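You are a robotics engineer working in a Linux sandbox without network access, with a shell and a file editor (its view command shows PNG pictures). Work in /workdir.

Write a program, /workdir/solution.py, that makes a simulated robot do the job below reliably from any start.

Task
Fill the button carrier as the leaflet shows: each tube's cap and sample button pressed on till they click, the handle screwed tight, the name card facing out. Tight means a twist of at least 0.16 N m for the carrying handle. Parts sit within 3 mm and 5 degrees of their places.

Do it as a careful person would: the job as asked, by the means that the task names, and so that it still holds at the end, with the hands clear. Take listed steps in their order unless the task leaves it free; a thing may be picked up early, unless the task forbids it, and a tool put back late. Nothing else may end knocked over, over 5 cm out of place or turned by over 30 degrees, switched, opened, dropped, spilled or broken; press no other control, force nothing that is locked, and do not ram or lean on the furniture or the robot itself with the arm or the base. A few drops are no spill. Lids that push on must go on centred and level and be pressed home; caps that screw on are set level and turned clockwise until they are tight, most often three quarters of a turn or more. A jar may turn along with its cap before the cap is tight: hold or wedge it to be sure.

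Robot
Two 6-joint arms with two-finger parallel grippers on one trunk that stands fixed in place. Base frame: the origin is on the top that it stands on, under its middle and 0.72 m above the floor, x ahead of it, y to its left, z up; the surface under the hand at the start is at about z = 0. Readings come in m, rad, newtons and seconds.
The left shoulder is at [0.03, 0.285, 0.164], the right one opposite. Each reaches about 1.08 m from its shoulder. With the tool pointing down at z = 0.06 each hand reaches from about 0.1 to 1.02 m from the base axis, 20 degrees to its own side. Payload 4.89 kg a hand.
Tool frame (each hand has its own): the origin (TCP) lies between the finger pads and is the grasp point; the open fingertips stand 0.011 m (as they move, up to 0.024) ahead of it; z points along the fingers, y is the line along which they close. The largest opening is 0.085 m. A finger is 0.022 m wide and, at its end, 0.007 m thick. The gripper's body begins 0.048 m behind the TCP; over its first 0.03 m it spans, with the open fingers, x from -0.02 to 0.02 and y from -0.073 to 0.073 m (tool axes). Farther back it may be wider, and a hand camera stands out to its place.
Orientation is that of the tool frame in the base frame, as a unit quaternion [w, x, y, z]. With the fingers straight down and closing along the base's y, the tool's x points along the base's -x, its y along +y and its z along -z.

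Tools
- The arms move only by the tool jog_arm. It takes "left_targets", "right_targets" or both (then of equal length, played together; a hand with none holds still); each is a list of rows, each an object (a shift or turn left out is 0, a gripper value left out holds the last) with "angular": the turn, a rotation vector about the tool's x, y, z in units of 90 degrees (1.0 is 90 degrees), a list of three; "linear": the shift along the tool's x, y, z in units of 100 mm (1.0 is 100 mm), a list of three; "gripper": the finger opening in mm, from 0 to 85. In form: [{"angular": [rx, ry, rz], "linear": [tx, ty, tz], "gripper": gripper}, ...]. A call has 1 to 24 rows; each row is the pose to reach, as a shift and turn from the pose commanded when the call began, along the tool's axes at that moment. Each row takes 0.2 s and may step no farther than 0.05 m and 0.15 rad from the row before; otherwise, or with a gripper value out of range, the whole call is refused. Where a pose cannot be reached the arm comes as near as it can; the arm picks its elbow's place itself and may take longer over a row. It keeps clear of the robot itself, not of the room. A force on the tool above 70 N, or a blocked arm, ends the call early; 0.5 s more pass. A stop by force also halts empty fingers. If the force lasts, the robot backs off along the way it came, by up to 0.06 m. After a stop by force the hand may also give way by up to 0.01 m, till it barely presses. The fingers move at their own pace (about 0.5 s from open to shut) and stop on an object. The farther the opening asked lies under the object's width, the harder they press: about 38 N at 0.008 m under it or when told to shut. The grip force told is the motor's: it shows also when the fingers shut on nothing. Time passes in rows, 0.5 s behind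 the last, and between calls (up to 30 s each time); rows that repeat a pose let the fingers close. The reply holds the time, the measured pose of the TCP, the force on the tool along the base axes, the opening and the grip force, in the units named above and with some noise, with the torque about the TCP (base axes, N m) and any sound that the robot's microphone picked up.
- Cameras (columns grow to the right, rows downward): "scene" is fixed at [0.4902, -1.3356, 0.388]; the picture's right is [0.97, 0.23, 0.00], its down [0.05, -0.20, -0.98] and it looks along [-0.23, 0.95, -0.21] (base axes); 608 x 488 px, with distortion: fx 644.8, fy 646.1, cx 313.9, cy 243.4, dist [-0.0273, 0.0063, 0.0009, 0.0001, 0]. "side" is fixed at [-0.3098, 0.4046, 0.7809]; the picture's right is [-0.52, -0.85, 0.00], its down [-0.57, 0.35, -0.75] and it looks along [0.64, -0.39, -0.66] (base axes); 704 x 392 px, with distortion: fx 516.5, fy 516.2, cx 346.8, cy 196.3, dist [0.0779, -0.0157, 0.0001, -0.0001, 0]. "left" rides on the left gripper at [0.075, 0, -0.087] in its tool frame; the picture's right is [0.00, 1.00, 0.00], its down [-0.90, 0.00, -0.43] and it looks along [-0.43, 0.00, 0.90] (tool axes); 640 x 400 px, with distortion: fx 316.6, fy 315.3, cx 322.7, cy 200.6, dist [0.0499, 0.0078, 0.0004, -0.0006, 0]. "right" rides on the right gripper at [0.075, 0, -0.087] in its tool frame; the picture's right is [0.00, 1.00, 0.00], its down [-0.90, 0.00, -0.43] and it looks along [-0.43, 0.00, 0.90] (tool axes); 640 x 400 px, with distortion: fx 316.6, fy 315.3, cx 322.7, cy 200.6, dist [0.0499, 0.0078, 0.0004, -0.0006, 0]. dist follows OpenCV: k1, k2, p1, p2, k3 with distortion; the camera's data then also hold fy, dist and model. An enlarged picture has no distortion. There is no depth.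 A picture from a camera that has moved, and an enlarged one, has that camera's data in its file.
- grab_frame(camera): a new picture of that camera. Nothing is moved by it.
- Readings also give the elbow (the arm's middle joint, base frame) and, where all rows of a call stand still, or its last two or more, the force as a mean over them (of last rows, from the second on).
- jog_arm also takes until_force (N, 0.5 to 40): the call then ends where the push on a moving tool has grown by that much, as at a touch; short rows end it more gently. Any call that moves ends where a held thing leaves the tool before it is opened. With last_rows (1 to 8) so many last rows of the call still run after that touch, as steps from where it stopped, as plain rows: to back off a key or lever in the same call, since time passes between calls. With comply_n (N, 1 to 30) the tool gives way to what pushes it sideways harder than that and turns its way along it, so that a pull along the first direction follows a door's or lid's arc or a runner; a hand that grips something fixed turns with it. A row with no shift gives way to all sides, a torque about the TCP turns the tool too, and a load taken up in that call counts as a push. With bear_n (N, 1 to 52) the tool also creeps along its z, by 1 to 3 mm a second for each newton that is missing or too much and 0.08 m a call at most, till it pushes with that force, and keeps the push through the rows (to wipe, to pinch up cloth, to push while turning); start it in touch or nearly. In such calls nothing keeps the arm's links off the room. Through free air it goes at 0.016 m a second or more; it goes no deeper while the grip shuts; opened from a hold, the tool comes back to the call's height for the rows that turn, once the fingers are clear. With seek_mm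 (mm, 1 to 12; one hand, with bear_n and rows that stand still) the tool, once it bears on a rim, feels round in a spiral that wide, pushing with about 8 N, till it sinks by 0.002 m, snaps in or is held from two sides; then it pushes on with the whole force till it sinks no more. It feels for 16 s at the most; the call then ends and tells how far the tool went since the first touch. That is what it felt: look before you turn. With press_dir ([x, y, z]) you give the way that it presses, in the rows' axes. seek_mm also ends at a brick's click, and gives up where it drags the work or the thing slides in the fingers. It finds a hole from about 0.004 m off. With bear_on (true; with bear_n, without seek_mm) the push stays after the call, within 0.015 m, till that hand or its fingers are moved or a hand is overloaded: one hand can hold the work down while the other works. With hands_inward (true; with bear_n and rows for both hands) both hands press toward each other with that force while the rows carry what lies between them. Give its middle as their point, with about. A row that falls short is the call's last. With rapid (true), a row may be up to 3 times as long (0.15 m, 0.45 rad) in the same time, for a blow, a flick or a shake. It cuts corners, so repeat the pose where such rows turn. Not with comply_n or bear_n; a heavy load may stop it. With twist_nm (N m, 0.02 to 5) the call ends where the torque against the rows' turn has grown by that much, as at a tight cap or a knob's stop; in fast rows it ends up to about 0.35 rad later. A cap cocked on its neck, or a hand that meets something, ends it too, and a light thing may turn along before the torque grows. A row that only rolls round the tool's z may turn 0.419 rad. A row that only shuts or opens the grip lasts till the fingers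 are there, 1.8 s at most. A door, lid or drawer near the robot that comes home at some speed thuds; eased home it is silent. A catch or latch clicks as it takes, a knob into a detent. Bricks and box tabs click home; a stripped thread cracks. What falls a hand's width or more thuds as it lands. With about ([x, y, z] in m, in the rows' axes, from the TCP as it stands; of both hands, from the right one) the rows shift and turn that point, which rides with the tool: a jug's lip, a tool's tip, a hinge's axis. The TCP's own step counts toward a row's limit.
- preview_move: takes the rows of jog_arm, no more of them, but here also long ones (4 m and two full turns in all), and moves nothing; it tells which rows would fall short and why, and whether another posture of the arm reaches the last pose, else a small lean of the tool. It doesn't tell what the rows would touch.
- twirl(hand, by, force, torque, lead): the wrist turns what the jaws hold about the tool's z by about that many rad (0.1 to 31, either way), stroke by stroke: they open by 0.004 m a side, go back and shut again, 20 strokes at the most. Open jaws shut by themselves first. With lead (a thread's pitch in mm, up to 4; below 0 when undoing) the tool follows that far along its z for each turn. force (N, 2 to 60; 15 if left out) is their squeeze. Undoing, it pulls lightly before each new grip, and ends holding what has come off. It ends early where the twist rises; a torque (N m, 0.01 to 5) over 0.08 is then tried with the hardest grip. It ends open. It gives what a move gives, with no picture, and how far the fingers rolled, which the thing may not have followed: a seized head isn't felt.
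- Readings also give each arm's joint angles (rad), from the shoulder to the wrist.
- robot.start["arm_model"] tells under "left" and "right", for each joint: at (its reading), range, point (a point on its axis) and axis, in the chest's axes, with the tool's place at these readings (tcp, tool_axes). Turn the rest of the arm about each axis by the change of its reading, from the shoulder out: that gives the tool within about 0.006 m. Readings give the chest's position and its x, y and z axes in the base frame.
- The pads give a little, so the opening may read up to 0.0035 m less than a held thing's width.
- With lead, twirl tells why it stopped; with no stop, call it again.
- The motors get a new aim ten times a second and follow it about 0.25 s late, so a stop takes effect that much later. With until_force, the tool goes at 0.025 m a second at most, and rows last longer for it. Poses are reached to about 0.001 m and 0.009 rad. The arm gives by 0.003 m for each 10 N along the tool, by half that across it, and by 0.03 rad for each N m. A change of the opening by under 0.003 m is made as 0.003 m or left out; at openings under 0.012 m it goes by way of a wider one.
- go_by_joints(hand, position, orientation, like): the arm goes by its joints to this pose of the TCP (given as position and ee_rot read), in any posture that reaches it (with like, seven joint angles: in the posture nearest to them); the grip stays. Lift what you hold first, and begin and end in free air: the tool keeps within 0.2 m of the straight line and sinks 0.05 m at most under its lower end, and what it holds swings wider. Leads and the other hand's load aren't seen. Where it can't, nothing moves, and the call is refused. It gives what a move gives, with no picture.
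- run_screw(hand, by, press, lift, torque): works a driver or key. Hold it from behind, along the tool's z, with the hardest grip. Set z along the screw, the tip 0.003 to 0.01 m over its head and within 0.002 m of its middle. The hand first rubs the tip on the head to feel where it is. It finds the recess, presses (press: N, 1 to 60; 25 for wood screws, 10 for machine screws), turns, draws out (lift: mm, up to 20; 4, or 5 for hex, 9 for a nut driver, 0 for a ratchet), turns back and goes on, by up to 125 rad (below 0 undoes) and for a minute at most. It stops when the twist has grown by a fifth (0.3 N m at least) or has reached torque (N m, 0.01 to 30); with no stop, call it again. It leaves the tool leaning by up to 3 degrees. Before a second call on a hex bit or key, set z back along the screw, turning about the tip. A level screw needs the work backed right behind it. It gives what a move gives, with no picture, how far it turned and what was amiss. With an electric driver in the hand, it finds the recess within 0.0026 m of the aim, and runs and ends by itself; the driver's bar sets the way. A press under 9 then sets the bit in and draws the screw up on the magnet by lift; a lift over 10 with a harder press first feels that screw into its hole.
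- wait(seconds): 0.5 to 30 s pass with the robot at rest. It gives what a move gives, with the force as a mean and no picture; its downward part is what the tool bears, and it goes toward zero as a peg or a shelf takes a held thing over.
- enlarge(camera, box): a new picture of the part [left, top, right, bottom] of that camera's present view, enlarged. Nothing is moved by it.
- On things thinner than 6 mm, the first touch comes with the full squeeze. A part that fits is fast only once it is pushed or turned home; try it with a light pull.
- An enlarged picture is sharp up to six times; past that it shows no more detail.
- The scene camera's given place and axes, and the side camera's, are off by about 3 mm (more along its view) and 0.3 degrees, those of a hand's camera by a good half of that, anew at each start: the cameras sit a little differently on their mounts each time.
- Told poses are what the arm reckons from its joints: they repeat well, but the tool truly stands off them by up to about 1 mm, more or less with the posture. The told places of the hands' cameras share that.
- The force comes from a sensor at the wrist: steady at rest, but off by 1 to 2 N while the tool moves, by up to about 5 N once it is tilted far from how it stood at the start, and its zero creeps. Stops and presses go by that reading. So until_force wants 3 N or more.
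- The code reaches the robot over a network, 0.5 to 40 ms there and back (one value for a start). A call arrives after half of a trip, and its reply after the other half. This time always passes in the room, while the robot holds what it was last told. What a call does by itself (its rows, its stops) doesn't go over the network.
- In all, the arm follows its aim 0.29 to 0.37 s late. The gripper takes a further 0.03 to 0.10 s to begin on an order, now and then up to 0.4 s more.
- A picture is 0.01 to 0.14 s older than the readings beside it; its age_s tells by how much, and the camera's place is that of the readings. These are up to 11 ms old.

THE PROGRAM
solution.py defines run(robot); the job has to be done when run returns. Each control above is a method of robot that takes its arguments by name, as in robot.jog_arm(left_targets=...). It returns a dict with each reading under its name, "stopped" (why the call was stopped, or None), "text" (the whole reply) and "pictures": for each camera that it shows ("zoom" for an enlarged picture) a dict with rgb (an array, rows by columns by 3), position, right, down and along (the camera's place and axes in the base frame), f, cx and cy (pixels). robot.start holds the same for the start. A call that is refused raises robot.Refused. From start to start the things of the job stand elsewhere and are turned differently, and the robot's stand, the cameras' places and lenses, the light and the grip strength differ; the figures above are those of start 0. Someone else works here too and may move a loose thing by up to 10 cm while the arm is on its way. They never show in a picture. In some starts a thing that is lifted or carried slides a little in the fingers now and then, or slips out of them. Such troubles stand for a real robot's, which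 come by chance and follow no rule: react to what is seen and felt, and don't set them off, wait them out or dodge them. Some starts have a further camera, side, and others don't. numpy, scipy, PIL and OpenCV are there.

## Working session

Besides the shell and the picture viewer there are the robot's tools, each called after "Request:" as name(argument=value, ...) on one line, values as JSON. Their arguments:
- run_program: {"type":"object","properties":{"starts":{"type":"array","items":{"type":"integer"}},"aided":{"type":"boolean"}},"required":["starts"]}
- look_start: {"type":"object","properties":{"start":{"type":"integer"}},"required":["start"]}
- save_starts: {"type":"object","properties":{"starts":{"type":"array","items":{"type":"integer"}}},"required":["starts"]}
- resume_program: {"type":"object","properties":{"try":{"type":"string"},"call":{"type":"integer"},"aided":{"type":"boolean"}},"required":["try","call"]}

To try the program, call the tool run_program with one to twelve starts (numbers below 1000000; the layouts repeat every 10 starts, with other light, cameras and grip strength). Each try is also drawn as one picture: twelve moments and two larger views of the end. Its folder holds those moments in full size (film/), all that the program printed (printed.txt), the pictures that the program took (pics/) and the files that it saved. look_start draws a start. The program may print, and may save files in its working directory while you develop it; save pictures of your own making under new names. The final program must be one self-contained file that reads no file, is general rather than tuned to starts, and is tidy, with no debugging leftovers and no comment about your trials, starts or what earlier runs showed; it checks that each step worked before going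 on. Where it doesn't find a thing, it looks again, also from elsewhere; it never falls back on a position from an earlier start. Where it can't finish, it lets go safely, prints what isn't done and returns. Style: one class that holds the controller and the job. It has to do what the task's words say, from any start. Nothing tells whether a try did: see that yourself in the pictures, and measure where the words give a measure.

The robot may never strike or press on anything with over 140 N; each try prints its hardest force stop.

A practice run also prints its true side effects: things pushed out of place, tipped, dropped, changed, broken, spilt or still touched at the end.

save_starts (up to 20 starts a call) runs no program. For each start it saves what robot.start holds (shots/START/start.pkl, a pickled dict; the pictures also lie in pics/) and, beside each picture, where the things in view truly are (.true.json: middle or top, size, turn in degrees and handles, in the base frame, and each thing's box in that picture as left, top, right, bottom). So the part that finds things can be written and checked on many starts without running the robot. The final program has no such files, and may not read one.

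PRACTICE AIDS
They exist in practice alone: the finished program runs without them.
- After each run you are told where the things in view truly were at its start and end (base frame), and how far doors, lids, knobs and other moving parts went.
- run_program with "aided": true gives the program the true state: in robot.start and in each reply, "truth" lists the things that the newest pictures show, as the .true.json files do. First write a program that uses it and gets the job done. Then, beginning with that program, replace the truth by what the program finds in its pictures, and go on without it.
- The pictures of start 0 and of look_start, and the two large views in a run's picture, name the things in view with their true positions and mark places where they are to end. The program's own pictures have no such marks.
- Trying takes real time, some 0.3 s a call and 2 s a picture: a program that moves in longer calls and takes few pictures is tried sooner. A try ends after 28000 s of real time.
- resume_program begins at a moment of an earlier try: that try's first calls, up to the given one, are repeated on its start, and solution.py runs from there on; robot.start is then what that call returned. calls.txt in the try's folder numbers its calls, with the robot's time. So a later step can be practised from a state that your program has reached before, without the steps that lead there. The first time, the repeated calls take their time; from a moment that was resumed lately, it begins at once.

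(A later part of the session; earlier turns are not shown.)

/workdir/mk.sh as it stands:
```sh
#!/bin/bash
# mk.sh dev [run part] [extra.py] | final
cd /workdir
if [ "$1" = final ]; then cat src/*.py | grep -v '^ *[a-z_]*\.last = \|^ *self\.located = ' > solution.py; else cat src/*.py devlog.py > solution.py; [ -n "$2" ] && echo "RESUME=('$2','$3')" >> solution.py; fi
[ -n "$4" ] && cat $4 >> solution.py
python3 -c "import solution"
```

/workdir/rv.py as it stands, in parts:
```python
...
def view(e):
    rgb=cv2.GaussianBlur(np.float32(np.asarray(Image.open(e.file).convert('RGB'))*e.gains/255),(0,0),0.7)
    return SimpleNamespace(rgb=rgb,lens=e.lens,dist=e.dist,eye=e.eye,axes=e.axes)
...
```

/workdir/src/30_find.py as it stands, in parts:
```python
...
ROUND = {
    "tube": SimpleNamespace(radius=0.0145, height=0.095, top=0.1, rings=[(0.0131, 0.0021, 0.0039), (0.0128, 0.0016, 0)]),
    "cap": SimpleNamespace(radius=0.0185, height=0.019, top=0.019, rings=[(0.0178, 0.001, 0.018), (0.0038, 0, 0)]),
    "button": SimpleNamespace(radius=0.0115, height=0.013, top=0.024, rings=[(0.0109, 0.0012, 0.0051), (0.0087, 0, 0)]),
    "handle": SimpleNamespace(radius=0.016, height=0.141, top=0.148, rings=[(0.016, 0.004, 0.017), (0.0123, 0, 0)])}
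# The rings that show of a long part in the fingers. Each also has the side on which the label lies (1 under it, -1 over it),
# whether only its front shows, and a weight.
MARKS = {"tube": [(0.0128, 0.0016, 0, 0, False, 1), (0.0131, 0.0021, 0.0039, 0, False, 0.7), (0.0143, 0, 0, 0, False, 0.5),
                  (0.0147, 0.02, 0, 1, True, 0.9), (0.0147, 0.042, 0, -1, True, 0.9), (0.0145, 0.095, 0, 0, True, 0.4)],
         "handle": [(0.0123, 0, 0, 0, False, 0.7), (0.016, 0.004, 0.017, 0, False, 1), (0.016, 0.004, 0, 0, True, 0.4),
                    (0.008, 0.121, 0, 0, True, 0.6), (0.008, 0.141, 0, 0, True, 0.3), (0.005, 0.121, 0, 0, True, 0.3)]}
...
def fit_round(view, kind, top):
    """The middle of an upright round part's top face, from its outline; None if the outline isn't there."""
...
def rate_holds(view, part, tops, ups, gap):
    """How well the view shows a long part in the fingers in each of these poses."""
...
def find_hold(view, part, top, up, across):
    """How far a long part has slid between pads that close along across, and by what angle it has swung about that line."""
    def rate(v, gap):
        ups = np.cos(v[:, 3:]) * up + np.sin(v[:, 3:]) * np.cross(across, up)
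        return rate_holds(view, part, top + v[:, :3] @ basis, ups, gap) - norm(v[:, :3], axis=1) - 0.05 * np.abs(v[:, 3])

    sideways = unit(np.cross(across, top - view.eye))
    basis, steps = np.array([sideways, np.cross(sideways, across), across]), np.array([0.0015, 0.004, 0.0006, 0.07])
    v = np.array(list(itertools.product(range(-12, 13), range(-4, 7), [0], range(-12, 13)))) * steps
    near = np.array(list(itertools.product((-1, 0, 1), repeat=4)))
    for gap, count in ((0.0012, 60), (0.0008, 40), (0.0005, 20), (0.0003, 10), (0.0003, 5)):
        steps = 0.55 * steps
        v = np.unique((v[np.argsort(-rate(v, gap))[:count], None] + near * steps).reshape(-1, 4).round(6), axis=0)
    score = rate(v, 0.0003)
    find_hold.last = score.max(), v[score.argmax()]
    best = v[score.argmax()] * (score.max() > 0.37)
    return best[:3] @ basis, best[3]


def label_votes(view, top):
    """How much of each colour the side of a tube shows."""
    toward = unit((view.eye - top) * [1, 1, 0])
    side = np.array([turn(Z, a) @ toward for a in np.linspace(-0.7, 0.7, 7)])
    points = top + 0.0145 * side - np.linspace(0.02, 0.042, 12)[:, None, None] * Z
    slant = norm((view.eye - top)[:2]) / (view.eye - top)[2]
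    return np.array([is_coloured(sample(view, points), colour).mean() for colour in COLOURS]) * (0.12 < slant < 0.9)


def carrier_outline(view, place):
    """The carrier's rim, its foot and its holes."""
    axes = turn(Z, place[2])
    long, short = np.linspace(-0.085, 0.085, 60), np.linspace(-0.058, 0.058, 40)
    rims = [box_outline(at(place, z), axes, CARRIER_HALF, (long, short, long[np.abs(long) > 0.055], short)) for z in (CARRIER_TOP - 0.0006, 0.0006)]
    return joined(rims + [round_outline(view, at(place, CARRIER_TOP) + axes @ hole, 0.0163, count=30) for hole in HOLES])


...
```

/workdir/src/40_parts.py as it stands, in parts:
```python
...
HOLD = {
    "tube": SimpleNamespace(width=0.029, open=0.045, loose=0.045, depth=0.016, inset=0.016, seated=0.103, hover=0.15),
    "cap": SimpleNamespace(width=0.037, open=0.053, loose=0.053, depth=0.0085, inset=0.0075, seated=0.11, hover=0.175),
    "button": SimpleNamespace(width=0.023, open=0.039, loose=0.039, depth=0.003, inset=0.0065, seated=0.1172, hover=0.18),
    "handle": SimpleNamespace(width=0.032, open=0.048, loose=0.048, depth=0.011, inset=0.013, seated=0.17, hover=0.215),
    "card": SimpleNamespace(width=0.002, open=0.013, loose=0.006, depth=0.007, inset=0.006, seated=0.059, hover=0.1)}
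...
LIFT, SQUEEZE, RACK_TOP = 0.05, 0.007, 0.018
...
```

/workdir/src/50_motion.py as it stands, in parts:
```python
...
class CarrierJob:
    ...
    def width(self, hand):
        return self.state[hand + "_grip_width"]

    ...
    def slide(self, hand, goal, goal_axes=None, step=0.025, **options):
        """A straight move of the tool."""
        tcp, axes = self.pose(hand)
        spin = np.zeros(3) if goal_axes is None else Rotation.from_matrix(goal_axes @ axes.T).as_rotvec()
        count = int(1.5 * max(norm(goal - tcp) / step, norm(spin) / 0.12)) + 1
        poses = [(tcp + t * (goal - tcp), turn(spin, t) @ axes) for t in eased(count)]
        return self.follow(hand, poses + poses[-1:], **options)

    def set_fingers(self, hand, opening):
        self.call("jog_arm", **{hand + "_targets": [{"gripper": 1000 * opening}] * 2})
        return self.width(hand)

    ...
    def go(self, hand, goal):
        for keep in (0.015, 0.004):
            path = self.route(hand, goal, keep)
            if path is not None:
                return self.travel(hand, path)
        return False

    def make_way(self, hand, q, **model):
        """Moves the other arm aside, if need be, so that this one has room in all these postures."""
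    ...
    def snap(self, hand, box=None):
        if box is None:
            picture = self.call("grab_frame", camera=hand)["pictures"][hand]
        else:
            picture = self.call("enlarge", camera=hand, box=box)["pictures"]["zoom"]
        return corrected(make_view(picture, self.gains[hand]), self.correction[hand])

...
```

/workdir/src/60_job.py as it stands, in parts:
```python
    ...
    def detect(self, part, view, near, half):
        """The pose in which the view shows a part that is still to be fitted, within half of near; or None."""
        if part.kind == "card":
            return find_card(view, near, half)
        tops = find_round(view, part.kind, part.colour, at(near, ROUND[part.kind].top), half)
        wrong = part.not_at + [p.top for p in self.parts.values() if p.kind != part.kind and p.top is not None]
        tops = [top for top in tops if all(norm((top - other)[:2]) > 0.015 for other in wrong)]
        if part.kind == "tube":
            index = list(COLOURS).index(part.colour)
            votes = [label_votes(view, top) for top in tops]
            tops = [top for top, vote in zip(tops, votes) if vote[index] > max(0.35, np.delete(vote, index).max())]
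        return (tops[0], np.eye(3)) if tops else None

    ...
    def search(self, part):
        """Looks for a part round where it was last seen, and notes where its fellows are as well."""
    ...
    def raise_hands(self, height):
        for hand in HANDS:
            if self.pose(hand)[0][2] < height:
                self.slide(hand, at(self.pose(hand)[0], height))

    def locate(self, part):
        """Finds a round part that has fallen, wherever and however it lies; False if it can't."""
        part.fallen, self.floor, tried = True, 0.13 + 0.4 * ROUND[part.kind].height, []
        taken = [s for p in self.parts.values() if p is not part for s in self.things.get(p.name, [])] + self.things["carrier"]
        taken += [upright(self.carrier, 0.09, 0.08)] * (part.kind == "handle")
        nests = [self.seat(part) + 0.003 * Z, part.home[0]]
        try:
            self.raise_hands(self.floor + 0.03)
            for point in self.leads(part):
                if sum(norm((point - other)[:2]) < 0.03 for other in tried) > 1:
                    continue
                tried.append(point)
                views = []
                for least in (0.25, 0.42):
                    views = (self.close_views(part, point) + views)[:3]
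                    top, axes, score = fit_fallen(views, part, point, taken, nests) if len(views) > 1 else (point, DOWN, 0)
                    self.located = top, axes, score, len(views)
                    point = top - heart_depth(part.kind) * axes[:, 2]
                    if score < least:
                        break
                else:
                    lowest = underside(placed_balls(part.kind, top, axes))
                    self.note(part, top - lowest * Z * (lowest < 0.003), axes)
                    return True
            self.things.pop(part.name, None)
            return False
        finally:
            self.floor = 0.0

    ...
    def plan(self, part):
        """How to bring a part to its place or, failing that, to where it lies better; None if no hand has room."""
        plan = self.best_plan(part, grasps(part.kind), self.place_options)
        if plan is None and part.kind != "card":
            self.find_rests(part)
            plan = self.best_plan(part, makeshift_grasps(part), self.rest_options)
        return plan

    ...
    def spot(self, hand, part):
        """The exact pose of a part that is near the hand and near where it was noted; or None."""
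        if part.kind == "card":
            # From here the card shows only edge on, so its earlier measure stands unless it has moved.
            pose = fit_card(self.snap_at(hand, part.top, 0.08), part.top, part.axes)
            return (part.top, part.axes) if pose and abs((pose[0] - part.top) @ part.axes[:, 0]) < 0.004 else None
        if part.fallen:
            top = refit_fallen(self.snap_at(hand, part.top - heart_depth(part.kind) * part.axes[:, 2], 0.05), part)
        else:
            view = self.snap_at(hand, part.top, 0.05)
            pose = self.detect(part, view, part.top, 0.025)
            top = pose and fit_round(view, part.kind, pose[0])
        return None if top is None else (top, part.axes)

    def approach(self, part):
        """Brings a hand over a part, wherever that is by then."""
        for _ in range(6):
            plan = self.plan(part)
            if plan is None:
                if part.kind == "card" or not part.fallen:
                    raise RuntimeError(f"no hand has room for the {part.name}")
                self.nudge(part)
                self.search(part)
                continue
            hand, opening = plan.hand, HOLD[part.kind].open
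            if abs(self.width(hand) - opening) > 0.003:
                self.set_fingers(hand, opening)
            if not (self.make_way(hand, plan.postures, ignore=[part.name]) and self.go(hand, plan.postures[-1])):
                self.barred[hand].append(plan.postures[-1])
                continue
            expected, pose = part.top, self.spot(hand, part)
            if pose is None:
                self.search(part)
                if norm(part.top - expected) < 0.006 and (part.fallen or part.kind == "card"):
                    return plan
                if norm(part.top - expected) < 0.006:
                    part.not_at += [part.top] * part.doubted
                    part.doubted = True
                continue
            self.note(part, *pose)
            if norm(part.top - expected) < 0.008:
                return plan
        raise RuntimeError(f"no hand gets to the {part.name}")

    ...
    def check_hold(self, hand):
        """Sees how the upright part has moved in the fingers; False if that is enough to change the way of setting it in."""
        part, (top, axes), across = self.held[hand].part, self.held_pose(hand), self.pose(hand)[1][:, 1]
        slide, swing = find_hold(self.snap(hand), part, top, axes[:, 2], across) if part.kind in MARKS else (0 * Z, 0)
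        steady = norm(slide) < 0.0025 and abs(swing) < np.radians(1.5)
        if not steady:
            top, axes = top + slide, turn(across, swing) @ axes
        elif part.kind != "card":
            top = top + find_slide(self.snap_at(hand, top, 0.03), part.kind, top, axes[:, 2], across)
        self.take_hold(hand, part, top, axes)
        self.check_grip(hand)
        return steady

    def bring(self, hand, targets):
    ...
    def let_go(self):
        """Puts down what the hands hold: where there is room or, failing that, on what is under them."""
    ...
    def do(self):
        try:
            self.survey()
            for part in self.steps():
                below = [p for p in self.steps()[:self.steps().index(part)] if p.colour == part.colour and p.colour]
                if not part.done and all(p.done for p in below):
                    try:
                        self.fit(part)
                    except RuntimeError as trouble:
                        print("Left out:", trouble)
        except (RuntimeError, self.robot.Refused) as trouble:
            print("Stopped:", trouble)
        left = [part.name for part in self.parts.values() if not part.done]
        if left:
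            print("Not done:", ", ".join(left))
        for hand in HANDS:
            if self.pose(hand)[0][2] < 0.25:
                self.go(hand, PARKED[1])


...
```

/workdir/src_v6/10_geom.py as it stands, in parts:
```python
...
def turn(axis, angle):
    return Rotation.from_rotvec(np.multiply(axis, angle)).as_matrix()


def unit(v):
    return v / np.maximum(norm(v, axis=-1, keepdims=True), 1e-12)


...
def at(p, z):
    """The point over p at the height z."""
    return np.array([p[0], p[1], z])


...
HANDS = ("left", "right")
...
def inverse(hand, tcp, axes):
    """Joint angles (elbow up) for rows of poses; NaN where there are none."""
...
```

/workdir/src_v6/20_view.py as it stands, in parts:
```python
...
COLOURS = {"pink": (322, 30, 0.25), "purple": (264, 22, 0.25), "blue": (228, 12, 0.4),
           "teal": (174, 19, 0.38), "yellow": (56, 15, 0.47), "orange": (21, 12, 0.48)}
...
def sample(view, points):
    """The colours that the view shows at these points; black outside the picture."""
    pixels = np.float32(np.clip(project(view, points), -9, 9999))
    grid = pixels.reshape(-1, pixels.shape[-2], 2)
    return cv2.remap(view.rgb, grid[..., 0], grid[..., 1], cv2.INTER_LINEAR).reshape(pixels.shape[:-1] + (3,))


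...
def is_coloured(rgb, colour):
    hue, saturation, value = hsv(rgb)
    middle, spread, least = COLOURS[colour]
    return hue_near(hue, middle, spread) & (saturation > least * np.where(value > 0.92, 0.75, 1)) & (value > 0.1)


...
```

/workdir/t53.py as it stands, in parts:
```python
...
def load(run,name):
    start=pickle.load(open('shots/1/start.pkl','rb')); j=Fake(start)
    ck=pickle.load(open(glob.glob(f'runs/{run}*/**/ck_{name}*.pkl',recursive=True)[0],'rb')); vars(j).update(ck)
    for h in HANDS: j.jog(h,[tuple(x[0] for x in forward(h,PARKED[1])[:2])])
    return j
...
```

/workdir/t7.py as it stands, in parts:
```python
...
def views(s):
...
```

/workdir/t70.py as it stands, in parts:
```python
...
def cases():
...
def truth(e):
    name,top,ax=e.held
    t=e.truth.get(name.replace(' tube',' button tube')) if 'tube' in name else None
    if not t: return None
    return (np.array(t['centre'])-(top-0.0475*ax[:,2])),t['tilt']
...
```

View /workdir/v/a.png

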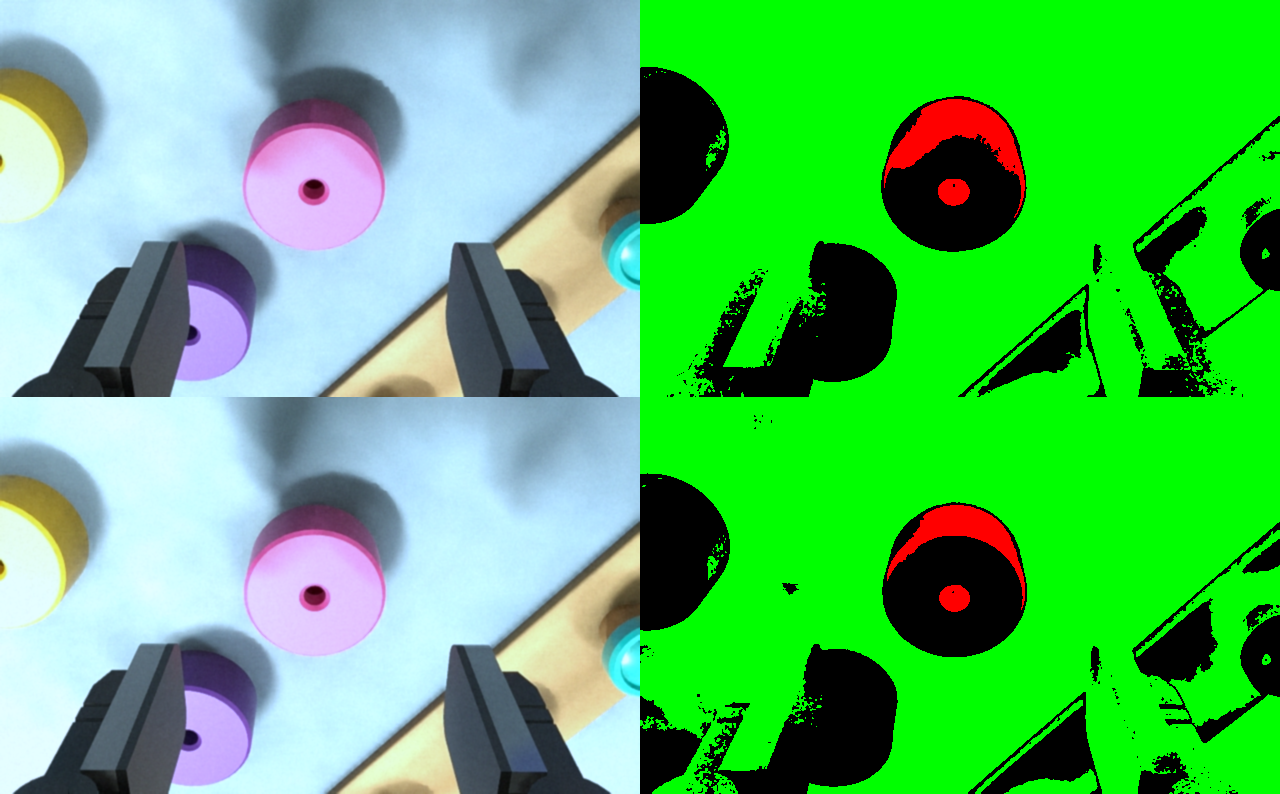

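```bash
cd /workdir; ls runs | tr '\n' ' ' | cut -c1-2500; echo; for d in runs/*; do if grep -q "sample button (.* -[0-9.]*) [0-9]*$" $d/log.txt 2>/dev/null; then echo "== $d"; grep -n -m1 -B14 "sample button (.* -[0-9.]*) [0-9]*$" $d/log.txt | grep -v "fingers [0-9]" | sed 's/  */ /g' | cut -c1-140 | tail -9; fi; done | head -90
```

```text
002_start7 003_start7 004_start4 005_start4 006_start8 007_start0 007_start8 008_start20 008_start21 008_start22 008_start23 008_start24 008_start25 008_start26 008_start27 008_start28 008_start29 009_start20 010_start20 011_start20 012_start20 013_start20 014_start20 015_start20 016_start30 017_start30 018_start30 019_start30 020_start30 021_start30 022_start31 022_start32 022_start33 022_start34 022_start35 023_start31 024_start31 025_start40 025_start41 025_start42 025_start43 025_start44 025_start45 025_start46 025_start47 025_start48 025_start49 026_start40 026_start43 026_start44 026_start45 026_start46 026_start47 027_start0 027_start1 027_start2 028_start30 028_start31 028_start34 029_start30 029_start31 030_start30 030_start31 031_start31 032_start50 032_start51 032_start52 032_start53 032_start54 032_start55 032_start56 032_start57 032_start58 032_start59 033_start53 034_start53 035_start53 036_start54 037_start4 038_start54 039_start54 040_start54 041_start31 042_start60 042_start61 042_start62 042_start63 042_start64 042_start65 042_start66 042_start67 042_start68 042_start69 043_start68 044_start70 044_start71 044_start72 044_start73 044_start74 044_start75 044_start76 044_start77 044_start78 044_start79 

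== runs/026_start40
167-[557|287] spot (1.2 -0.0 0.0) [0.7417 2.56] [truth-exp (-0.6 0.0 0.3) tilt 0 yaw -177]
169-[572|292] STOP jog_arm stopped in row 14 (left hand): the held thing left the tool; the commanded pose is now the measured one
170-[572|292] TROUBLE the yellow button is not in the fingers [left (324.4 -25.2 112.4) 0.0155]
171-[572|292] width 0.0155 0
172-[572|293] truth [(323.0 -26.0 -11.0) 0]
174-[580|297] truth [(306.0 -23.0 -9.0) 0]
175-[580|297] FIT teal button
176-[580|297] plan left cost 0.4397 tilt 0 (0.0 0.0 19.0) 0.2
178:[585|300] MOVED yellow sample button (306.0 -23.0 -9.0) (295.0 -20.0 -11.0) 0
== runs/026_start44
170-[531|277] spot (-1.1 0.8 0.0) [0.85 1.984] [truth-exp (0.1 -0.5 0.3) tilt 0 yaw 175]
172-[544|281] STOP jog_arm stopped in row 22 (left hand): the held thing left the tool; the commanded pose is now the measured one
173-[544|281] TROUBLE the yellow button is not in the fingers [left (317.7 -47.5 40.3) 0.0156]
174-[544|281] width 0.0156 0.1
175-[544|282] truth [(314.0 -58.0 2.0) 1]
177-[551|286] truth [(299.0 -50.0 -11.0) 0]
178-[551|286] FIT teal button
179-[551|286] plan left cost 0.3426 tilt 0 (0.0 0.0 19.0) 0.4
181:[556|289] MOVED yellow sample button (299.0 -50.0 -11.0) (288.0 -43.0 -11.0) 0
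== runs/027_start1
23-[24|13] plan right cost 1.2 tilt 12 (4.4 0.0 19.6) 0.7
25-[29|16] spot (0.2 0.5 0.0) [0.8417 2.52] [truth-exp (-0.0 -1.2 0.3) tilt 0 yaw 176]
27-[40|21] heard thud
28-[40|21] STOP jog_arm stopped in row 17 (right hand): the held thing left the tool; the commanded pose is now the measured one
29-[43|22] heard thud, thud
31-[52|31] DROP 60 25 [(1.36 0.47 -0.75) 17] ->
32-[52|31] [[(1.36 0.47 -0.83) 17] [(1.36 0.47 -0.92) 17] [(1.36 0.47 -1.14) 17] [(1.36 0.47 -1.29) 17]]
33-[52|31] plan left cost 0.8797 tilt 0 (0.0 0.0 19.0) 0.4
35:[72|37] MOVED blue sample button (1.36 0.47 -1.29) (1.36 0.47 -2.48) 16
== runs/027_start2
20-[19|11] orange button (332.8 -276.3 24.0) None
21-[19|11] handle (29.7 127.4 148.0) None
22-[19|11] card (43.5 238.5 58.0) 3.536
23-[19|11] plan right cost 0.7253 tilt 0 (0.0 0.0 19.0) 0.2
25-[27|15] spot (0.8 0.7 0.0) [0.8583 2.661] [truth-exp (-0.7 -0.4 0.3) tilt 0 yaw -176]
28-[49|30] DROP 30 8 [(369.0 -38.0 16.0) 30] ->
29-[49|30] [[(368.0 -36.0 -12.0) 0] [(365.0 -33.0 -9.0) 0] [(359.0 -26.0 -11.0) 0] [(355.0 -22.0 -9.0) 0]]
30-[49|30] plan right cost 0.5924 tilt 0 (0.0 0.0 19.0) 0.2
32:[54|33] MOVED blue sample button (355.0 -22.0 -9.0) (346.0 -13.0 -10.0) 0
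== runs/028_start30
19-[23|13] yellow button (307.0 -394.7 24.0) 1.278
20-[23|13] orange button (304.4 -345.6 24.0) None
21-[23|13] handle (82.3 159.8 148.0) None
22-[23|13] card (99.0 271.5 58.0) 2.5
23-[23|13] plan right cost 1.064 tilt 0 (0.0 0.0 19.0) 0.4
25-[30|17] spot (-0.4 0.0 0.0) [0.875 2.817] [truth-exp (0.2 0.1 0.3) tilt 0 yaw -177]
28-[53|31] DROP t 12 0.5 0 [(360.0 -38.0 8.0) 12] -> [[(360.0 -42.0 -10.0) 0] [(354.0 -44.0 -12.0) 0] [(350.0 -47.0 -10.0) 0]]
29-[53|31] plan left cost 0.8949 tilt 0 (0.0 0.0 19.0) 0.5
31:[72|37] MOVED blue sample button (350.0 -47.0 -10.0) (305.0 -64.0 -10.0) 0
== runs/028_start34
19-[20|11] yellow button (254.5 -266.0 24.0) 0.4786
20-[20|11] orange button (259.7 -217.9 24.0) None
21-[20|11] handle (-29.9 165.9 148.0) None
22-[20|11] card (-25.5 258.0 58.0) 23.01
23-[20|11] plan left cost 0.8765 tilt 0 (0.0 0.0 19.0) 0.4
25-[33|16] spot (0.6 -0.4 0.0) [0.9 2.685] [truth-exp (0.3 -0.1 0.3) tilt 0 yaw 175]
28-[55|30] DROP t 0 60 0 [(360.0 -40.0 67.0) 0] -> [[(364.0 -35.0 -9.0) 0] [(358.0 -35.0 -12.0) 0] [(352.0 -35.0 -9.0) 0]]
29-[55|30] plan left cost 0.6049 tilt 0 (0.0 0.0 19.0) 0.2
31:[64|34] MOVED blue sample button (352.0 -35.0 -9.0) (329.0 -35.0 -11.0) 0
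== runs/044_start77
163-[604|294] plan left True cost 1.148 tilt 0 (0.0 0.0 14.5) 1.8
165-[629|300] spot (-0.0 2.9 0.0) [0.7037 2.383] [truth-exp (-0.9 -1.5 0.3) tilt 0 yaw 177]
167-[648|306] STOP jog_arm stopped in row 19 (left hand): the held thing left the tool; the commanded pose is now the measured one
169-[651|308] TROUBLE the yellow button is not in the fingers
170-[651|308] search yellow button (347.2 24.8 51.1) True
171-[677|318] located (269.6 14.5 71.8) [0.1634 3]
172-[746|347] FIT teal button
173-[746|347] plan left True cost 0.6261 tilt 0 (0.0 0.0 14.5) 0.5
174:[750|349] MOVED yellow sample button (132.0 112.0 -9.0) (124.0 116.0 -9.0) 0
```

```bash
cd /workdir; grep -h -A1 "DROP" runs/027*/log.txt runs/028*/log.txt runs/029*/log.txt runs/030*/log.txt | grep -v "plan\|^--" | sed 's/  */ /g' | cut -c1-170; grep -n "sink\|sunk" *.py | head; ls -la x*.py exp*.py
```

```text
[55|33] DROP 0 2 [(369.0 -39.0 9.0) 0] ->
[55|33] [[(369.0 -39.0 7.0) 0] [(369.0 -39.0 7.0) 0] [(369.0 -39.0 7.0) 0] [(369.0 -39.0 7.0) 0]]
[100|55] DROP 0 10 [(420.0 -40.0 16.0) 1] ->
[100|55] [[(420.0 -40.0 7.0) 0] [(420.0 -40.0 7.0) 0] [(420.0 -40.0 7.0) 0] [(420.0 -40.0 7.0) 0]]
[127|73] DROP 0 25 [(370.0 21.0 32.0) 0] ->
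[127|73] [[(370.0 21.0 7.0) 0] [(370.0 21.0 7.0) 0] [(370.0 21.0 7.0) 0] [(370.0 21.0 7.0) 0]]
[154|91] DROP 15 25 [(418.0 21.0 32.0) 15] ->
[154|91] [[(385.0 45.0 7.0) 180] [(385.0 45.0 7.0) 180] [(385.0 45.0 7.0) 180] [(385.0 45.0 7.0) 180]]
[52|31] DROP 60 25 [(1.36 0.47 -0.75) 17] ->
[52|31] [[(1.36 0.47 -0.83) 17] [(1.36 0.47 -0.92) 17] [(1.36 0.47 -1.14) 17] [(1.36 0.47 -1.29) 17]]
[102|59] DROP 45 100 [(368.0 24.0 108.0) 45] ->
[102|59] [[(297.0 91.0 7.0) 180] [(297.0 91.0 7.0) 180] [(297.0 91.0 7.0) 180] [(297.0 91.0 7.0) 180]]
[131|78] DROP 80 100 [(277.0 -74.0 36.0) 32] ->
[131|78] [[(277.0 -74.0 36.0) 32] [(277.0 -74.0 36.0) 32] [(277.0 -74.0 36.0) 32] [(277.0 -74.0 36.0) 32]]
[49|30] DROP 30 8 [(369.0 -38.0 16.0) 30] ->
[49|30] [[(368.0 -36.0 -12.0) 0] [(365.0 -33.0 -9.0) 0] [(359.0 -26.0 -11.0) 0] [(355.0 -22.0 -9.0) 0]]
[78|49] DROP 45 8 [(423.0 -44.0 17.0) 45] ->
[78|49] [[(421.0 -44.0 -9.0) 0] [(418.0 -47.0 -10.0) 0] [(411.0 -53.0 -11.0) 0] [(407.0 -56.0 -11.0) 0]]
[105|68] DROP 30 25 [(369.0 23.0 33.0) 30] ->
[105|68] [[(368.0 26.0 -11.0) 0] [(365.0 27.0 -11.0) 0] [(356.0 28.0 -12.0) 0] [(350.0 28.0 -11.0) 0]]
[130|86] DROP 45 25 [(422.0 24.0 34.0) 45] ->
[130|86] [None None None None]
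[53|31] DROP t 12 0.5 0 [(360.0 -38.0 8.0) 12] -> [[(360.0 -42.0 -10.0) 0] [(354.0 -44.0 -12.0) 0] [(350.0 -47.0 -10.0) 0]]
[94|51] DROP t 30 0.5 0 [(406.0 -39.0 8.0) 30] -> [[(408.0 -39.0 6.0) 32] [(408.0 -39.0 6.0) 32] [(408.0 -39.0 6.0) 32]]
[121|68] DROP t 0 4 0.05 [(359.0 30.0 11.0) 0] -> [[(354.0 30.0 -9.0) 0] [(348.0 29.0 -11.0) 0] [(343.0 28.0 -9.0) 0]]
[147|85] DROP t 0 4 0.11 [(410.0 29.0 12.0) 0] -> [[(381.0 36.0 -9.0) 0] [(375.0 36.0 -11.0) 0] [(369.0 34.0 -9.0) 0]]
[49|29] DROP c 30 8 0 [(211.0 -91.0 44.0) 30] -> [[(217.0 -87.0 36.0) 32] [(217.0 -87.0 36.0) 32] [(217.0 -87.0 36.0) 32]]
[84|48] DROP c 45 20 0 [(210.0 -50.0 57.0) 45] -> [[(200.0 -54.0 36.0) 32] [(200.0 -54.0 36.0) 32] [(200.0 -54.0 36.0) 32]]
[108|64] DROP c 60 4 0 [(210.0 11.0 43.0) 60] -> [[(206.0 27.0 36.0) 32] [(206.0 27.0 36.0) 32] [(206.0 27.0 36.0) 32]]
[131|80] DROP c 0 90 0 [(210.0 46.0 126.0) 0] -> [[(218.0 107.0 -7.0) 0] [(213.0 108.0 -8.0) 4] [(209.0 108.0 -6.0) 0]]
[55|30] DROP t 0 60 0 [(360.0 -40.0 67.0) 0] -> [[(364.0 -35.0 -9.0) 0] [(358.0 -35.0 -12.0) 0] [(352.0 -35.0 -9.0) 0]]
[86|47] DROP t 0 110 0 [(410.0 -40.0 117.0) 0] -> [[(410.0 -37.0 -11.0) 0] [(406.0 -33.0 -9.0) 0] [(402.0 -30.0 -12.0) 0]]
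[115|64] DROP t 60 25 0 [(355.0 28.0 33.0) 60] -> [[(329.0 -56.0 12.0) 90] [(339.0 -57.0 12.0) 90] [(339.0 -57.0 12.0) 90]]
[144|82] DROP t 0 15 0.05 [(410.0 30.0 21.0) 0] -> [[(401.0 35.0 7.0) 0] [(401.0 35.0 7.0) 0] [(401.0 35.0 7.0) 0]]
[34|20] DROPS {'orange tube': 0.4260982286508085, 'blue tube': 0.3948507052803507, 'yellow cap': 0.46246232307263874, 'pink cap': 0.683985759724142, 'handle': 0.888439544
[44|23] seat (252.8 42.3 103.0) (0.3 -0.4 0.0) [0.6813 3.22]
[131|67] PRACTICE DROP blue tube (437.6 240.0 103.4)
[135|70] fingers 22 34.4 39.8
[786|364] PRACTICE DROP orange tube (428.5 122.7 103.4)
[789|367] fingers 22 22.4 0.1
[1043|482] PRACTICE DROP pink cap (170.9 -32.0 139.9)
[1044|483] heard thud
[1161|539] PRACTICE DROP yellow cap (143.6 -147.3 51.6)
[1165|542] fingers 30 30.4 0.2
[2758|1361] PRACTICE DROP handle (249.2 -34.5 205.7)
[2762|1364] fingers 25 25.2 0
[34|20] DROPS {'teal tube': 0.5708265835935702, 'pink tube': 0.48768388979161326, 'yellow cap': 0.3361817318078132, 'pink cap': 0.6202780401020265, 'handle': 0.2623847255
[39|21] PRACTICE DROP pink tube (211.9 132.4 129.5)
[42|24] fingers 22 22.4 0.1
[500|221] PRACTICE DROP teal tube (315.0 -52.8 104.7)
[504|224] fingers 22 32 30.5
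[1038|480] PRACTICE DROP yellow cap (164.5 -205.5 33.2)
[1041|483] fingers 30 30.4 0
[1897|939] PRACTICE DROP handle (73.3 165.6 192.8)
[1901|942] fingers 25 25.6 0
[35|20] DROPS {'blue tube': 0.9414163868905645, 'pink tube': 0.5305079428989592, 'blue cap': 0.5679492863311664, 'purple cap': 0.7820442751480366, 'handle': 0.89427363020
[42|21] PRACTICE DROP pink tube (210.6 204.3 130.4)
[45|24] fingers 22 22.4 0.2
[322|134] PRACTICE DROP blue tube (168.8 46.0 148.8)
[326|137] fingers 22 22.4 0.1
[632|275] PRACTICE DROP blue cap (76.4 -80.5 111.9)
[633|276] heard thud
[782|335] PRACTICE DROP purple cap (108.9 -37.7 168.7)
[783|336] heard thud
[1191|524] PRACTICE DROP handle (210.3 -24.5 207.0)
[1194|527] fingers 25 25.2 0.2
[35|20] DROPS {'yellow tube': 0.3459288535594185, 'orange tube': 0.8004490765406349, 'orange cap': 0.510522700706673, 'teal cap': 0.31283976293372245, 'handle': 0.6698638
[44|23] seat (252.0 42.4 103.0) (-1.5 -1.5 0.0) [0.8143 3.653]
[67|36] PRACTICE DROP yellow tube (365.5 95.6 129.9)
[70|39] fingers 22 21.8 0
[389|168] PRACTICE DROP orange tube (230.6 -138.0 153.2)
[393|171] fingers 22 22.4 0.1
[818|333] PRACTICE DROP teal cap (219.9 -181.1 26.2)
[821|336] fingers 30 30.1 0.1
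[1028|437] PRACTICE DROP orange cap (92.9 -119.2 99.2)
[1030|438] heard thud
[1796|745] PRACTICE DROP handle (207.3 11.7 193.7)
[1799|748] fingers 25 25.6 0.6
-rw-r--r-- 1 agent agent 10571 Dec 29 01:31 exp1.py
-rw-r--r-- 1 agent agent 14664 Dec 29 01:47 exp2.py
-rw-r--r-- 1 agent agent  1124 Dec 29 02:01 exp3.py
-rw-r--r-- 1 agent agent  2647 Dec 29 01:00 exp_collect.py
-rw-r--r-- 1 agent agent   278 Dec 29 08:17 x.py
-rw-r--r-- 1 agent agent  1399 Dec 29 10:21 x_card.py
-rw-r--r-- 1 agent agent  1620 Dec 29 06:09 x_drop.py
-rw-r--r-- 1 agent agent  1426 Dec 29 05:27 x_harness.py
-rw-r--r-- 1 agent agent  1440 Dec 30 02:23 x_mast.py
-rw-r--r-- 1 agent agent   549 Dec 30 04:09 x_way.py
```

```bash
cd /workdir; python3 - <<'EOF'
def sub(path, old, new):
    s=open(path).read(); assert s.count(old)==1,(path,old[:60],s.count(old)); open(path,'w').write(s.replace(old,new))
J='src/60_job.py'; F='src/30_find.py'
s=open(F).read()
a=s.index('def label_votes('); b=s.index('def carrier_outline(')
s=s[:a]+'''def side_shows(view, kind, colour, top):
    """Whether the side of an upright round part, which the light doesn't bleach as it may its top, has this colour."""
    toward = unit((view.eye - top) * [1, 1, 0])
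    side = np.array([turn(Z, a) @ toward for a in np.linspace(-0.7, 0.7, 7)])
    rgb = sample(view, top + ROUND[kind].radius * side - np.linspace(*BAND[kind], 12)[:, None, None] * Z)
    votes = {name: is_coloured(rgb, name).mean() for name in COLOURS}
    slant = norm((view.eye - top)[:2]) / (view.eye - top)[2]
    return votes.pop(colour) > max(0.35, *votes.values()) and 0.12 < slant < 0.9


'''+s[b:]
open(F,'w').write(s)
sub(F,'''# The rings that show of a long part''','''# Between which depths under its top a part's side is coloured.
BAND = {"tube": (0.02, 0.042), "cap": (0.004, 0.016), "button": (0.002, 0.005)}
# The rings that show of a long part''')
sub(J,'''            index = list(COLOURS).index(part.colour)
            votes = [label_votes(view, top) for top in tops]
            tops = [top for top, vote in zip(tops, votes) if vote[index] > max(0.35, np.delete(vote, index).max())]
''','''            tops = [top for top in tops if side_shows(view, part.kind, part.colour, top)]
''')
sub(J,'''            top = pose and fit_round(view, part.kind, pose[0])
''','''            top = fit_round(view, part.kind, pose[0] if pose else part.top)
            if top is not None and not pose and not (part.colour and side_shows(view, part.kind, part.colour, top)):
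                return None
''')
sub(J,'''            hand, opening = plan.hand, HOLD[part.kind].open
            if abs(self.width(hand) - opening) > 0.003:
                self.set_fingers(hand, opening)
            if not (self.make_way(hand, plan.postures, ignore=[part.name]) and self.go(hand, plan.postures[-1])):
                self.barred[hand].append(plan.postures[-1])
                continue
            expected, pose = part.top, self.spot(hand, part)
            if pose is None:
                self.search(part)
                if norm(part.top - expected) < 0.006 and (part.fallen or part.kind == "card"):
                    return plan
''','''            if not self.hover(plan, part):
                continue
            expected, pose = part.top, self.spot(plan.hand, part)
            if pose is None:
                self.search(part)
                if norm(part.top - expected) < 0.006 and (part.fallen or part.kind == "card") and self.hover(plan, part):
                    return plan
''')
sub(J,'''    def approach(self, part):''','''    def hover(self, plan, part):
        """Brings the planned hand over the part, open and with the other arm out of its way; False if it doesn't get there."""
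        hand, opening = plan.hand, HOLD[part.kind].open
        if abs(self.width(hand) - opening) > 0.003:
            self.set_fingers(hand, opening)
        arrived = self.make_way(hand, plan.postures, ignore=[part.name]) and self.go(hand, plan.postures[-1])
        self.barred[hand] += [plan.postures[-1]] * (not arrived)
        return arrived

    def approach(self, part):''')
sub(J,'''        self.go(hand, plan.postures[-1])
        if self.slide(hand, tcp + 0.9 * LIFT * plan.up, axes):
            self.slide(hand, tcp, axes, step=0.008, until_force=6)
        if norm(self.pose(hand)[0] - tcp) > 0.003:
            self.slide(hand, tcp + LIFT * plan.up)
''','''        above = self.pose(hand)
        if self.slide(hand, tcp + 0.9 * LIFT * plan.up, axes):
            self.slide(hand, tcp, axes, step=0.008, until_force=6)
        if norm(self.pose(hand)[0] - tcp) > 0.003:
            self.slide(hand, *above)
''')
sub(J,'''        for hand in HANDS:
            if self.pose(hand)[0][2] < height:
                self.slide(hand, at(self.pose(hand)[0], height))
''','''        for hand in sorted(HANDS, key=lambda hand: -self.pose(hand)[0][2]):
            tcp, axes = self.pose(hand)
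            way = inverse(hand, np.linspace(tcp, at(tcp, height), 7)[2:], axes)
            if tcp[2] < height and self.make_way(hand, way, ignore=list(self.things)):
                self.slide(hand, at(tcp, height))
''')
sub(J,'''        part.fallen, self.floor, tried = True, 0.13 + 0.4 * ROUND[part.kind].height, []
''','''        part.fallen, floor, tried = True, 0.13 + 0.4 * ROUND[part.kind].height, []
''')
sub(J,'''        try:
            self.raise_hands(self.floor + 0.03)
''','''        self.raise_hands(floor + 0.03)
        self.floor = floor
        try:
''')
EOF
./mk.sh dev; cat > t75.py <<'EOF'
from t70 import *
import lib
def cases2():
    if os.path.exists('holdcases2.pkl'): return pickle.load(open('holdcases2.pkl','rb'))
    out=[]
    for d in sorted(glob.glob('runs/044*/views.pkl')):
        run=d.split('/')[1]; seen=set()
        for e in load(run):
            if e.why=='check_hold' and e.box is None and e.held[0] not in seen: e.run=run; out.append(e); seen.add(e.held[0])
    pickle.dump(out,open('holdcases2.pkl','wb')); return out
def one(e):
    name,top,ax=e.held; kind=name.split()[-1]; v=view(e); part=SimpleNamespace(kind=kind,colour=name.split()[0] if kind=='tube' else None); across=e.pose[1][:,1]; up=ax[:,2]
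    sl,sw=find_hold(v,part,top,up,across); best=find_hold.last[0]
    side=np.cross(across,up)
    g=np.array(list(itertools.product(np.arange(-3,4)*0.0004,np.arange(-4,5)*0.0005,np.arange(-3,4)*0.0003,np.radians(np.arange(-3,4)*0.3))))
    s0=rate_holds(v,part,top+g[:,:3]@np.array([side,up,across]),np.cos(g[:,3:])*up+np.sin(g[:,3:])*side,0.0003).max()
    t=truth(e)
    return name,best,s0,sl@np.array([side,across,up]).T*1e3,np.degrees(sw),t and (t[0]@np.array([side,across,up]).T*1e3,t[1])
if __name__=='__main__':
    C=cases(); L=[C[i] for i in [3,5,6,7,8,9,11,12,13,14,16,17,106,115,122,155,159,112,163]] if sys.argv[1]=='a' else cases2()
    D=[]
    for e in L:
        r=one(e); D.append(r[1]-r[2])
        if sys.argv[1]=='a' or norm(r[3])>2.5 or abs(r[4])>1.5 or r[1]-r[2]>0.01 or r[0]=='handle': print(e.run[-2:],r[0],'best %.3f near %.3f'%r[1:3],r[3],'%.1f'%r[4],r[5],flush=True)
    print(len(D),np.percentile(D,[0,25,50,75,100])*100)
EOF
(timeout 500 python3 t75.py a > v/o1.txt 2>&1 &  timeout 500 python3 t75.py b > v/o2.txt 2>&1; wait); cat v/o1.txt v/o2.txt
```

```text
30 blue tube best 0.292 near 0.290 [0. 0. 0.] -0.0 (array([-2.9,  0.5,  1.7]), 4)
30 blue tube best 0.289 near 0.238 [0. 0. 0.] 0.0 (array([-4.1, -0.2,  1.8]), 6)
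30 blue tube best 0.309 near 0.223 [0. 0. 0.] 0.0 (array([-4.6, -0. ,  1.9]), 8)
30 blue tube best 0.580 near 0.425 [-2.4 -0.4  2.8] -5.8 (array([ 2.6, -0.7,  1.6]), 5)
30 blue tube best 0.587 near 0.428 [-2.5 -0.7  2.6] -5.8 (array([ 2.9, -0.4,  1.3]), 6)
30 blue tube best 0.474 near 0.289 [-6.2 -0.6  8. ] -14.7 (array([ 5.5, -0.7,  9.2]), 15)
30 orange tube best 0.347 near 0.282 [0. 0. 0.] 0.0 (array([-3. , -0.4,  2. ]), 7)
30 orange tube best 0.428 near 0.313 [-6.2 -0.3  7.4] -14.4 (array([5.7, 0.1, 8.6]), 15)
31 pink tube best 0.511 near 0.410 [ 5.3  0.  -1.5] 10.7 (array([-2.1, -0.3, -2.6]), 18)
31 pink tube best 0.338 near 0.280 [0. 0. 0.] 0.0 (array([-1.1, -1.2,  4.7]), 7)
31 teal tube best 0.595 near 0.388 [-3.7  0.7  2.8] -7.1 (array([2.5, 0.6, 4.3]), 8)
31 teal tube best 0.311 near 0.188 [0. 0. 0.] -0.0 (array([ 1.6, -1.2, 19.4]), 24)
60 yellow tube best 0.462 near 0.176 [ -0.2  -0.3 -15.2] 0.2 (array([ -0.9,  -0.2, -14.5]), 0)
61 teal tube best 0.591 near 0.411 [ 7.9  0.6 -8.7] -0.6 (array([ 8.1,  0.8, -9.6]), 0)
62 yellow tube best 0.462 near 0.195 [-14.9  -0.6  -9.8] 0.0 (array([-14.7,   0.9,  -9.7]), 1)
66 orange tube best 0.563 near 0.550 [ 0.1  0.4 -4. ] -0.1 (array([ 0.6, -0.1, -3.8]), 0)
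67 teal tube best 0.546 near 0.172 [ -1.3   0.  -12. ] -0.4 (array([  0.2,   0.4, -13.2]), 1)
60 handle best 0.465 near 0.349 [ 5.1 -0.7 -3.1] 11.0 None
67 handle best 0.283 near 0.237 [0. 0. 0.] 0.0 None
19 [ 0.2  6.2 11.6 18.2 37.4]
70 purple tube best 0.532 near 0.522 [-0.6  0.4  0.1] -0.2 (array([-0.6,  0.9, -0.1]), 0)
70 handle best 0.498 near 0.502 [-0.1 -0.7  0.7] 0.6 None
71 orange tube best 0.645 near 0.635 [-0.  -0.3  0.3] 0.0 (array([-0.4,  0.5,  0.5]), 0)
71 handle best 0.509 near 0.512 [-0.3  0.2  1.5] 0.5 None
72 pink tube best 0.535 near 0.483 [-0.3  0.1 -4.1] 0.0 (array([-0.1,  0.5, -3.9]), 0)
72 handle best 0.489 near 0.491 [0.4 0.2 0.1] 0.6 None
73 blue tube best 0.582 near 0.583 [-2.   0.7  2.1] -0.5 (array([-1.1, -0.3,  0.3]), 0)
73 purple tube best 0.588 near 0.577 [-0.2 -0.7 -0.2] 0.6 (array([-0.7,  0.7,  0.2]), 0)
73 handle best 0.536 near 0.536 [-0.   0.2 -0. ] 0.6 None
74 handle best 0.450 near 0.452 [ 0.6 -0.2  0.7] 0.6 None
75 blue tube best 0.630 near 0.639 [-3.7 -0.5  5.8] -1.4 (array([-0.4,  0.6,  0.2]), 0)
75 handle best 0.481 near 0.479 [ 1.8  0.3 -2. ] -1.8 None
76 yellow tube best 0.580 near 0.570 [-0.9 -0.   0. ] -0.6 (array([0.1, 0.5, 0. ]), 0)
76 handle best 0.488 near 0.486 [-0.4 -0.2  0.5] 2.9 None
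77 handle best 0.506 near 0.511 [-0.6  0.4  0.7] 0.4 None
78 blue tube best 0.594 near 0.584 [-4.  -0.4  5. ] -1.7 (array([-1.2, -0.4, -0.1]), 1)
78 handle best 0.488 near 0.489 [ 0.4  0.5 -1. ] 0.6 None
79 handle best 0.523 near 0.526 [-0.4  0.2  1. ] 0.0 None
70 [-1.6 -0.2 -0.1  0.6  5.2]
```

```bash
cd /workdir; python3 - <<'EOF'
def sub(path, old, new):
    s=open(path).read(); assert s.count(old)==1,(path,old[:60],s.count(old)); open(path,'w').write(s.replace(old,new))
J='src/60_job.py'; F='src/30_find.py'
sub(F,'''    """How far a long part has slid between pads that close along across, and by what angle it has swung about that line."""''',
'''    """How far a long part has slid between pads that close along across, and by what angle it has swung about that line.

    None if the view doesn't clearly show it elsewhere than it was.
    """''')
sub(F,'''    score = rate(v, 0.0003)
    find_hold.last = score.max(), v[score.argmax()]
    best = v[score.argmax()] * (score.max() > 0.37)
    return best[:3] @ basis, best[3]
''','''    unmoved = np.array(list(itertools.product(range(-3, 4), repeat=4))) * [0.0004, 0.0006, 0.0003, 0.005]
    score = rate(v, 0.0003)
    best = v[score.argmax()]
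    find_hold.last = score.max(), rate(unmoved, 0.0003).max(), np.degrees(best[3])
    return (best[:3] @ basis, best[3]) if score.max() > max(0.37, rate(unmoved, 0.0003).max() + 0.045) else None
''')
sub(J,'''        slide, swing = find_hold(self.snap(hand), part, top, axes[:, 2], across) if part.kind in MARKS else (0 * Z, 0)
        steady = norm(slide) < 0.0025 and abs(swing) < np.radians(1.5)
        if not steady:
            top, axes = top + slide, turn(across, swing) @ axes
''','''        moved = find_hold(self.snap(hand), part, top, axes[:, 2], across) if part.kind in MARKS else None
        if moved:
            top, axes = top + moved[0], turn(across, moved[1]) @ axes
''')
sub(J,"        return steady\n","        return not moved\n")
EOF
./mk.sh dev; cat > t76.py <<'EOF'
from t75 import *
C=cases(); L=[C[i] for i in [7,8,9,12,13,106,115,122,155,159,112]]+[e for e in cases2() if e.run[-2:] in('72','75','76','78')]
for e in L:
    name,top,ax=e.held; kind=name.split()[-1]; part=SimpleNamespace(kind=kind,colour=name.split()[0] if kind=='tube' else None)
    r=find_hold(view(e),part,top,ax[:,2],e.pose[1][:,1])
    if r or find_hold.last[0]>find_hold.last[1]+0.015: print(e.run[-2:],name,r and r[0]*1e3,'%.2f %.2f %.1f'%find_hold.last)
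S=load('044_start79'); n=0
for e in S:
    if e.why=='spot' and e.now.split()[-1] in('cap','button'):
        colour,kind=e.now.split(); v=view(e); s=e.things[e.now][0]; top=s[:3]+s[5]*Z
        t=fit_round(v,kind,top); print(e.now,t is not None and [c for c in COLOURS if side_shows(v,kind,c,t)],end='; ')
EOF
timeout 500 python3 t76.py
```

```text
30 blue tube [1.9 1.5 2.8] 0.58 0.41 -5.8
30 blue tube [1.9 1.9 2.6] 0.59 0.41 -5.8
30 blue tube [-2.2  5.8  8. ] 0.47 0.27 -14.7
30 orange tube [-1.9  5.9  7.3] 0.43 0.28 -14.4
31 pink tube [-1.4  5.1 -1.5] 0.51 0.40 10.7
60 yellow tube [ -0.3  -0.2 -15.2] 0.46 0.17 0.2
61 teal tube [-7.2  3.4 -8.6] 0.59 0.41 -0.6
62 yellow tube [-4.5 14.2 -9.9] 0.46 0.19 0.0
66 orange tube [ 0.3  0.3 -4. ] 0.56 0.47 -0.1
67 teal tube [ -0.9   0.9 -12. ] 0.55 0.16 -0.4
60 handle [-4.1  3.1 -3.2] 0.47 0.35 11.0
72 pink tube [-0.1  0.3 -4.1] 0.53 0.41 0.0
72 purple tube None 0.52 0.50 0.2
76 teal tube None 0.59 0.58 -0.5
78 blue tube None 0.59 0.58 -1.7
pink cap ['pink']; pink cap ['pink']; pink cap ['pink']; pink cap ['pink']; yellow cap []; teal cap ['teal']; blue cap ['blue']; purple cap ['purple']; orange cap ['orange']; pink button ['pink']; yellow button ['yellow']; teal button []; blue button []; purple button ['purple']; orange button ['orange']; 
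```

```bash
cd /workdir; python3 - <<'EOF'
def sub(path, old, new):
    s=open(path).read(); assert s.count(old)==1,(path,old[:60],s.count(old)); open(path,'w').write(s.replace(old,new))
J='src/60_job.py'
sub(J,'''            print("Stopped:", trouble)
''','''            print("Stopped:", trouble)
            self.let_go()
''')
EOF
./mk.sh final; cat > lint.py <<'EOF'
import ast,re,collections
s=open('solution.py').read(); t=ast.parse(s)
names=[]
for n in t.body:
    if isinstance(n,ast.FunctionDef): names.append(n.name)
    if isinstance(n,ast.ClassDef): names+=[m.name for m in n.body if isinstance(m,ast.FunctionDef)]
    if isinstance(n,ast.Assign): names+=[x.id for tg in n.targets for x in ast.walk(tg) if isinstance(x,ast.Name)]
    if isinstance(n,(ast.Import,ast.ImportFrom)): names+=[(a.asname or a.name) for a in n.names]
for n in names:
    if len(re.findall(r'\b'+n+r'\b',s))<2: print('unused',n)
print('dups',[n for n,c in collections.Counter(names).items() if c>1])
for f in ast.walk(t):
    if isinstance(f,ast.FunctionDef):
        st={x.id for x in ast.walk(f) if isinstance(x,ast.Name) and isinstance(x.ctx,ast.Store)}|{a.arg for a in f.args.args}; ld={x.id for x in ast.walk(f) if isinstance(x,ast.Name) and isinstance(x.ctx,ast.Load)}
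        u=st-ld-{'_','self'}
        if u: print('unused local',f.name,u)
L=s.split('\n'); print(len(L),'lines; longest',sorted((len(l),i+1) for i,l in enumerate(L))[-8:]); print([ (i+1,l) for i,l in enumerate(L) if re.search(r'\.last\b|truth|pickle|open\(|while ',l)])
EOF
python3 lint.py
```

```text
unused __init__
dups []
unused local is_white {'hue'}
unused local is_steel {'value', 'hue'}
unused local is_paper {'hue'}
unused local fit_carrier {'share'}
unused local rate_poses {'score'}
2010 lines; longest [(143, 1603), (144, 535), (144, 1558), (146, 1578), (148, 628), (151, 799), (152, 1613), (156, 1462)]
[(213, '    while way[-1] != first:'), (540, '    while score.max() > 0.55 and len(found) < 12:'), (860, '# fingertips reach past that point, the height of its top in the carrier, and that height while its place is looked at.'), (1107, '            while path[0] != 0:'), (1911, '        while len(twists) < 12 and (len(twists) < 2 or min(twists[-2:]) < 1.3 * TIGHT):')]
```

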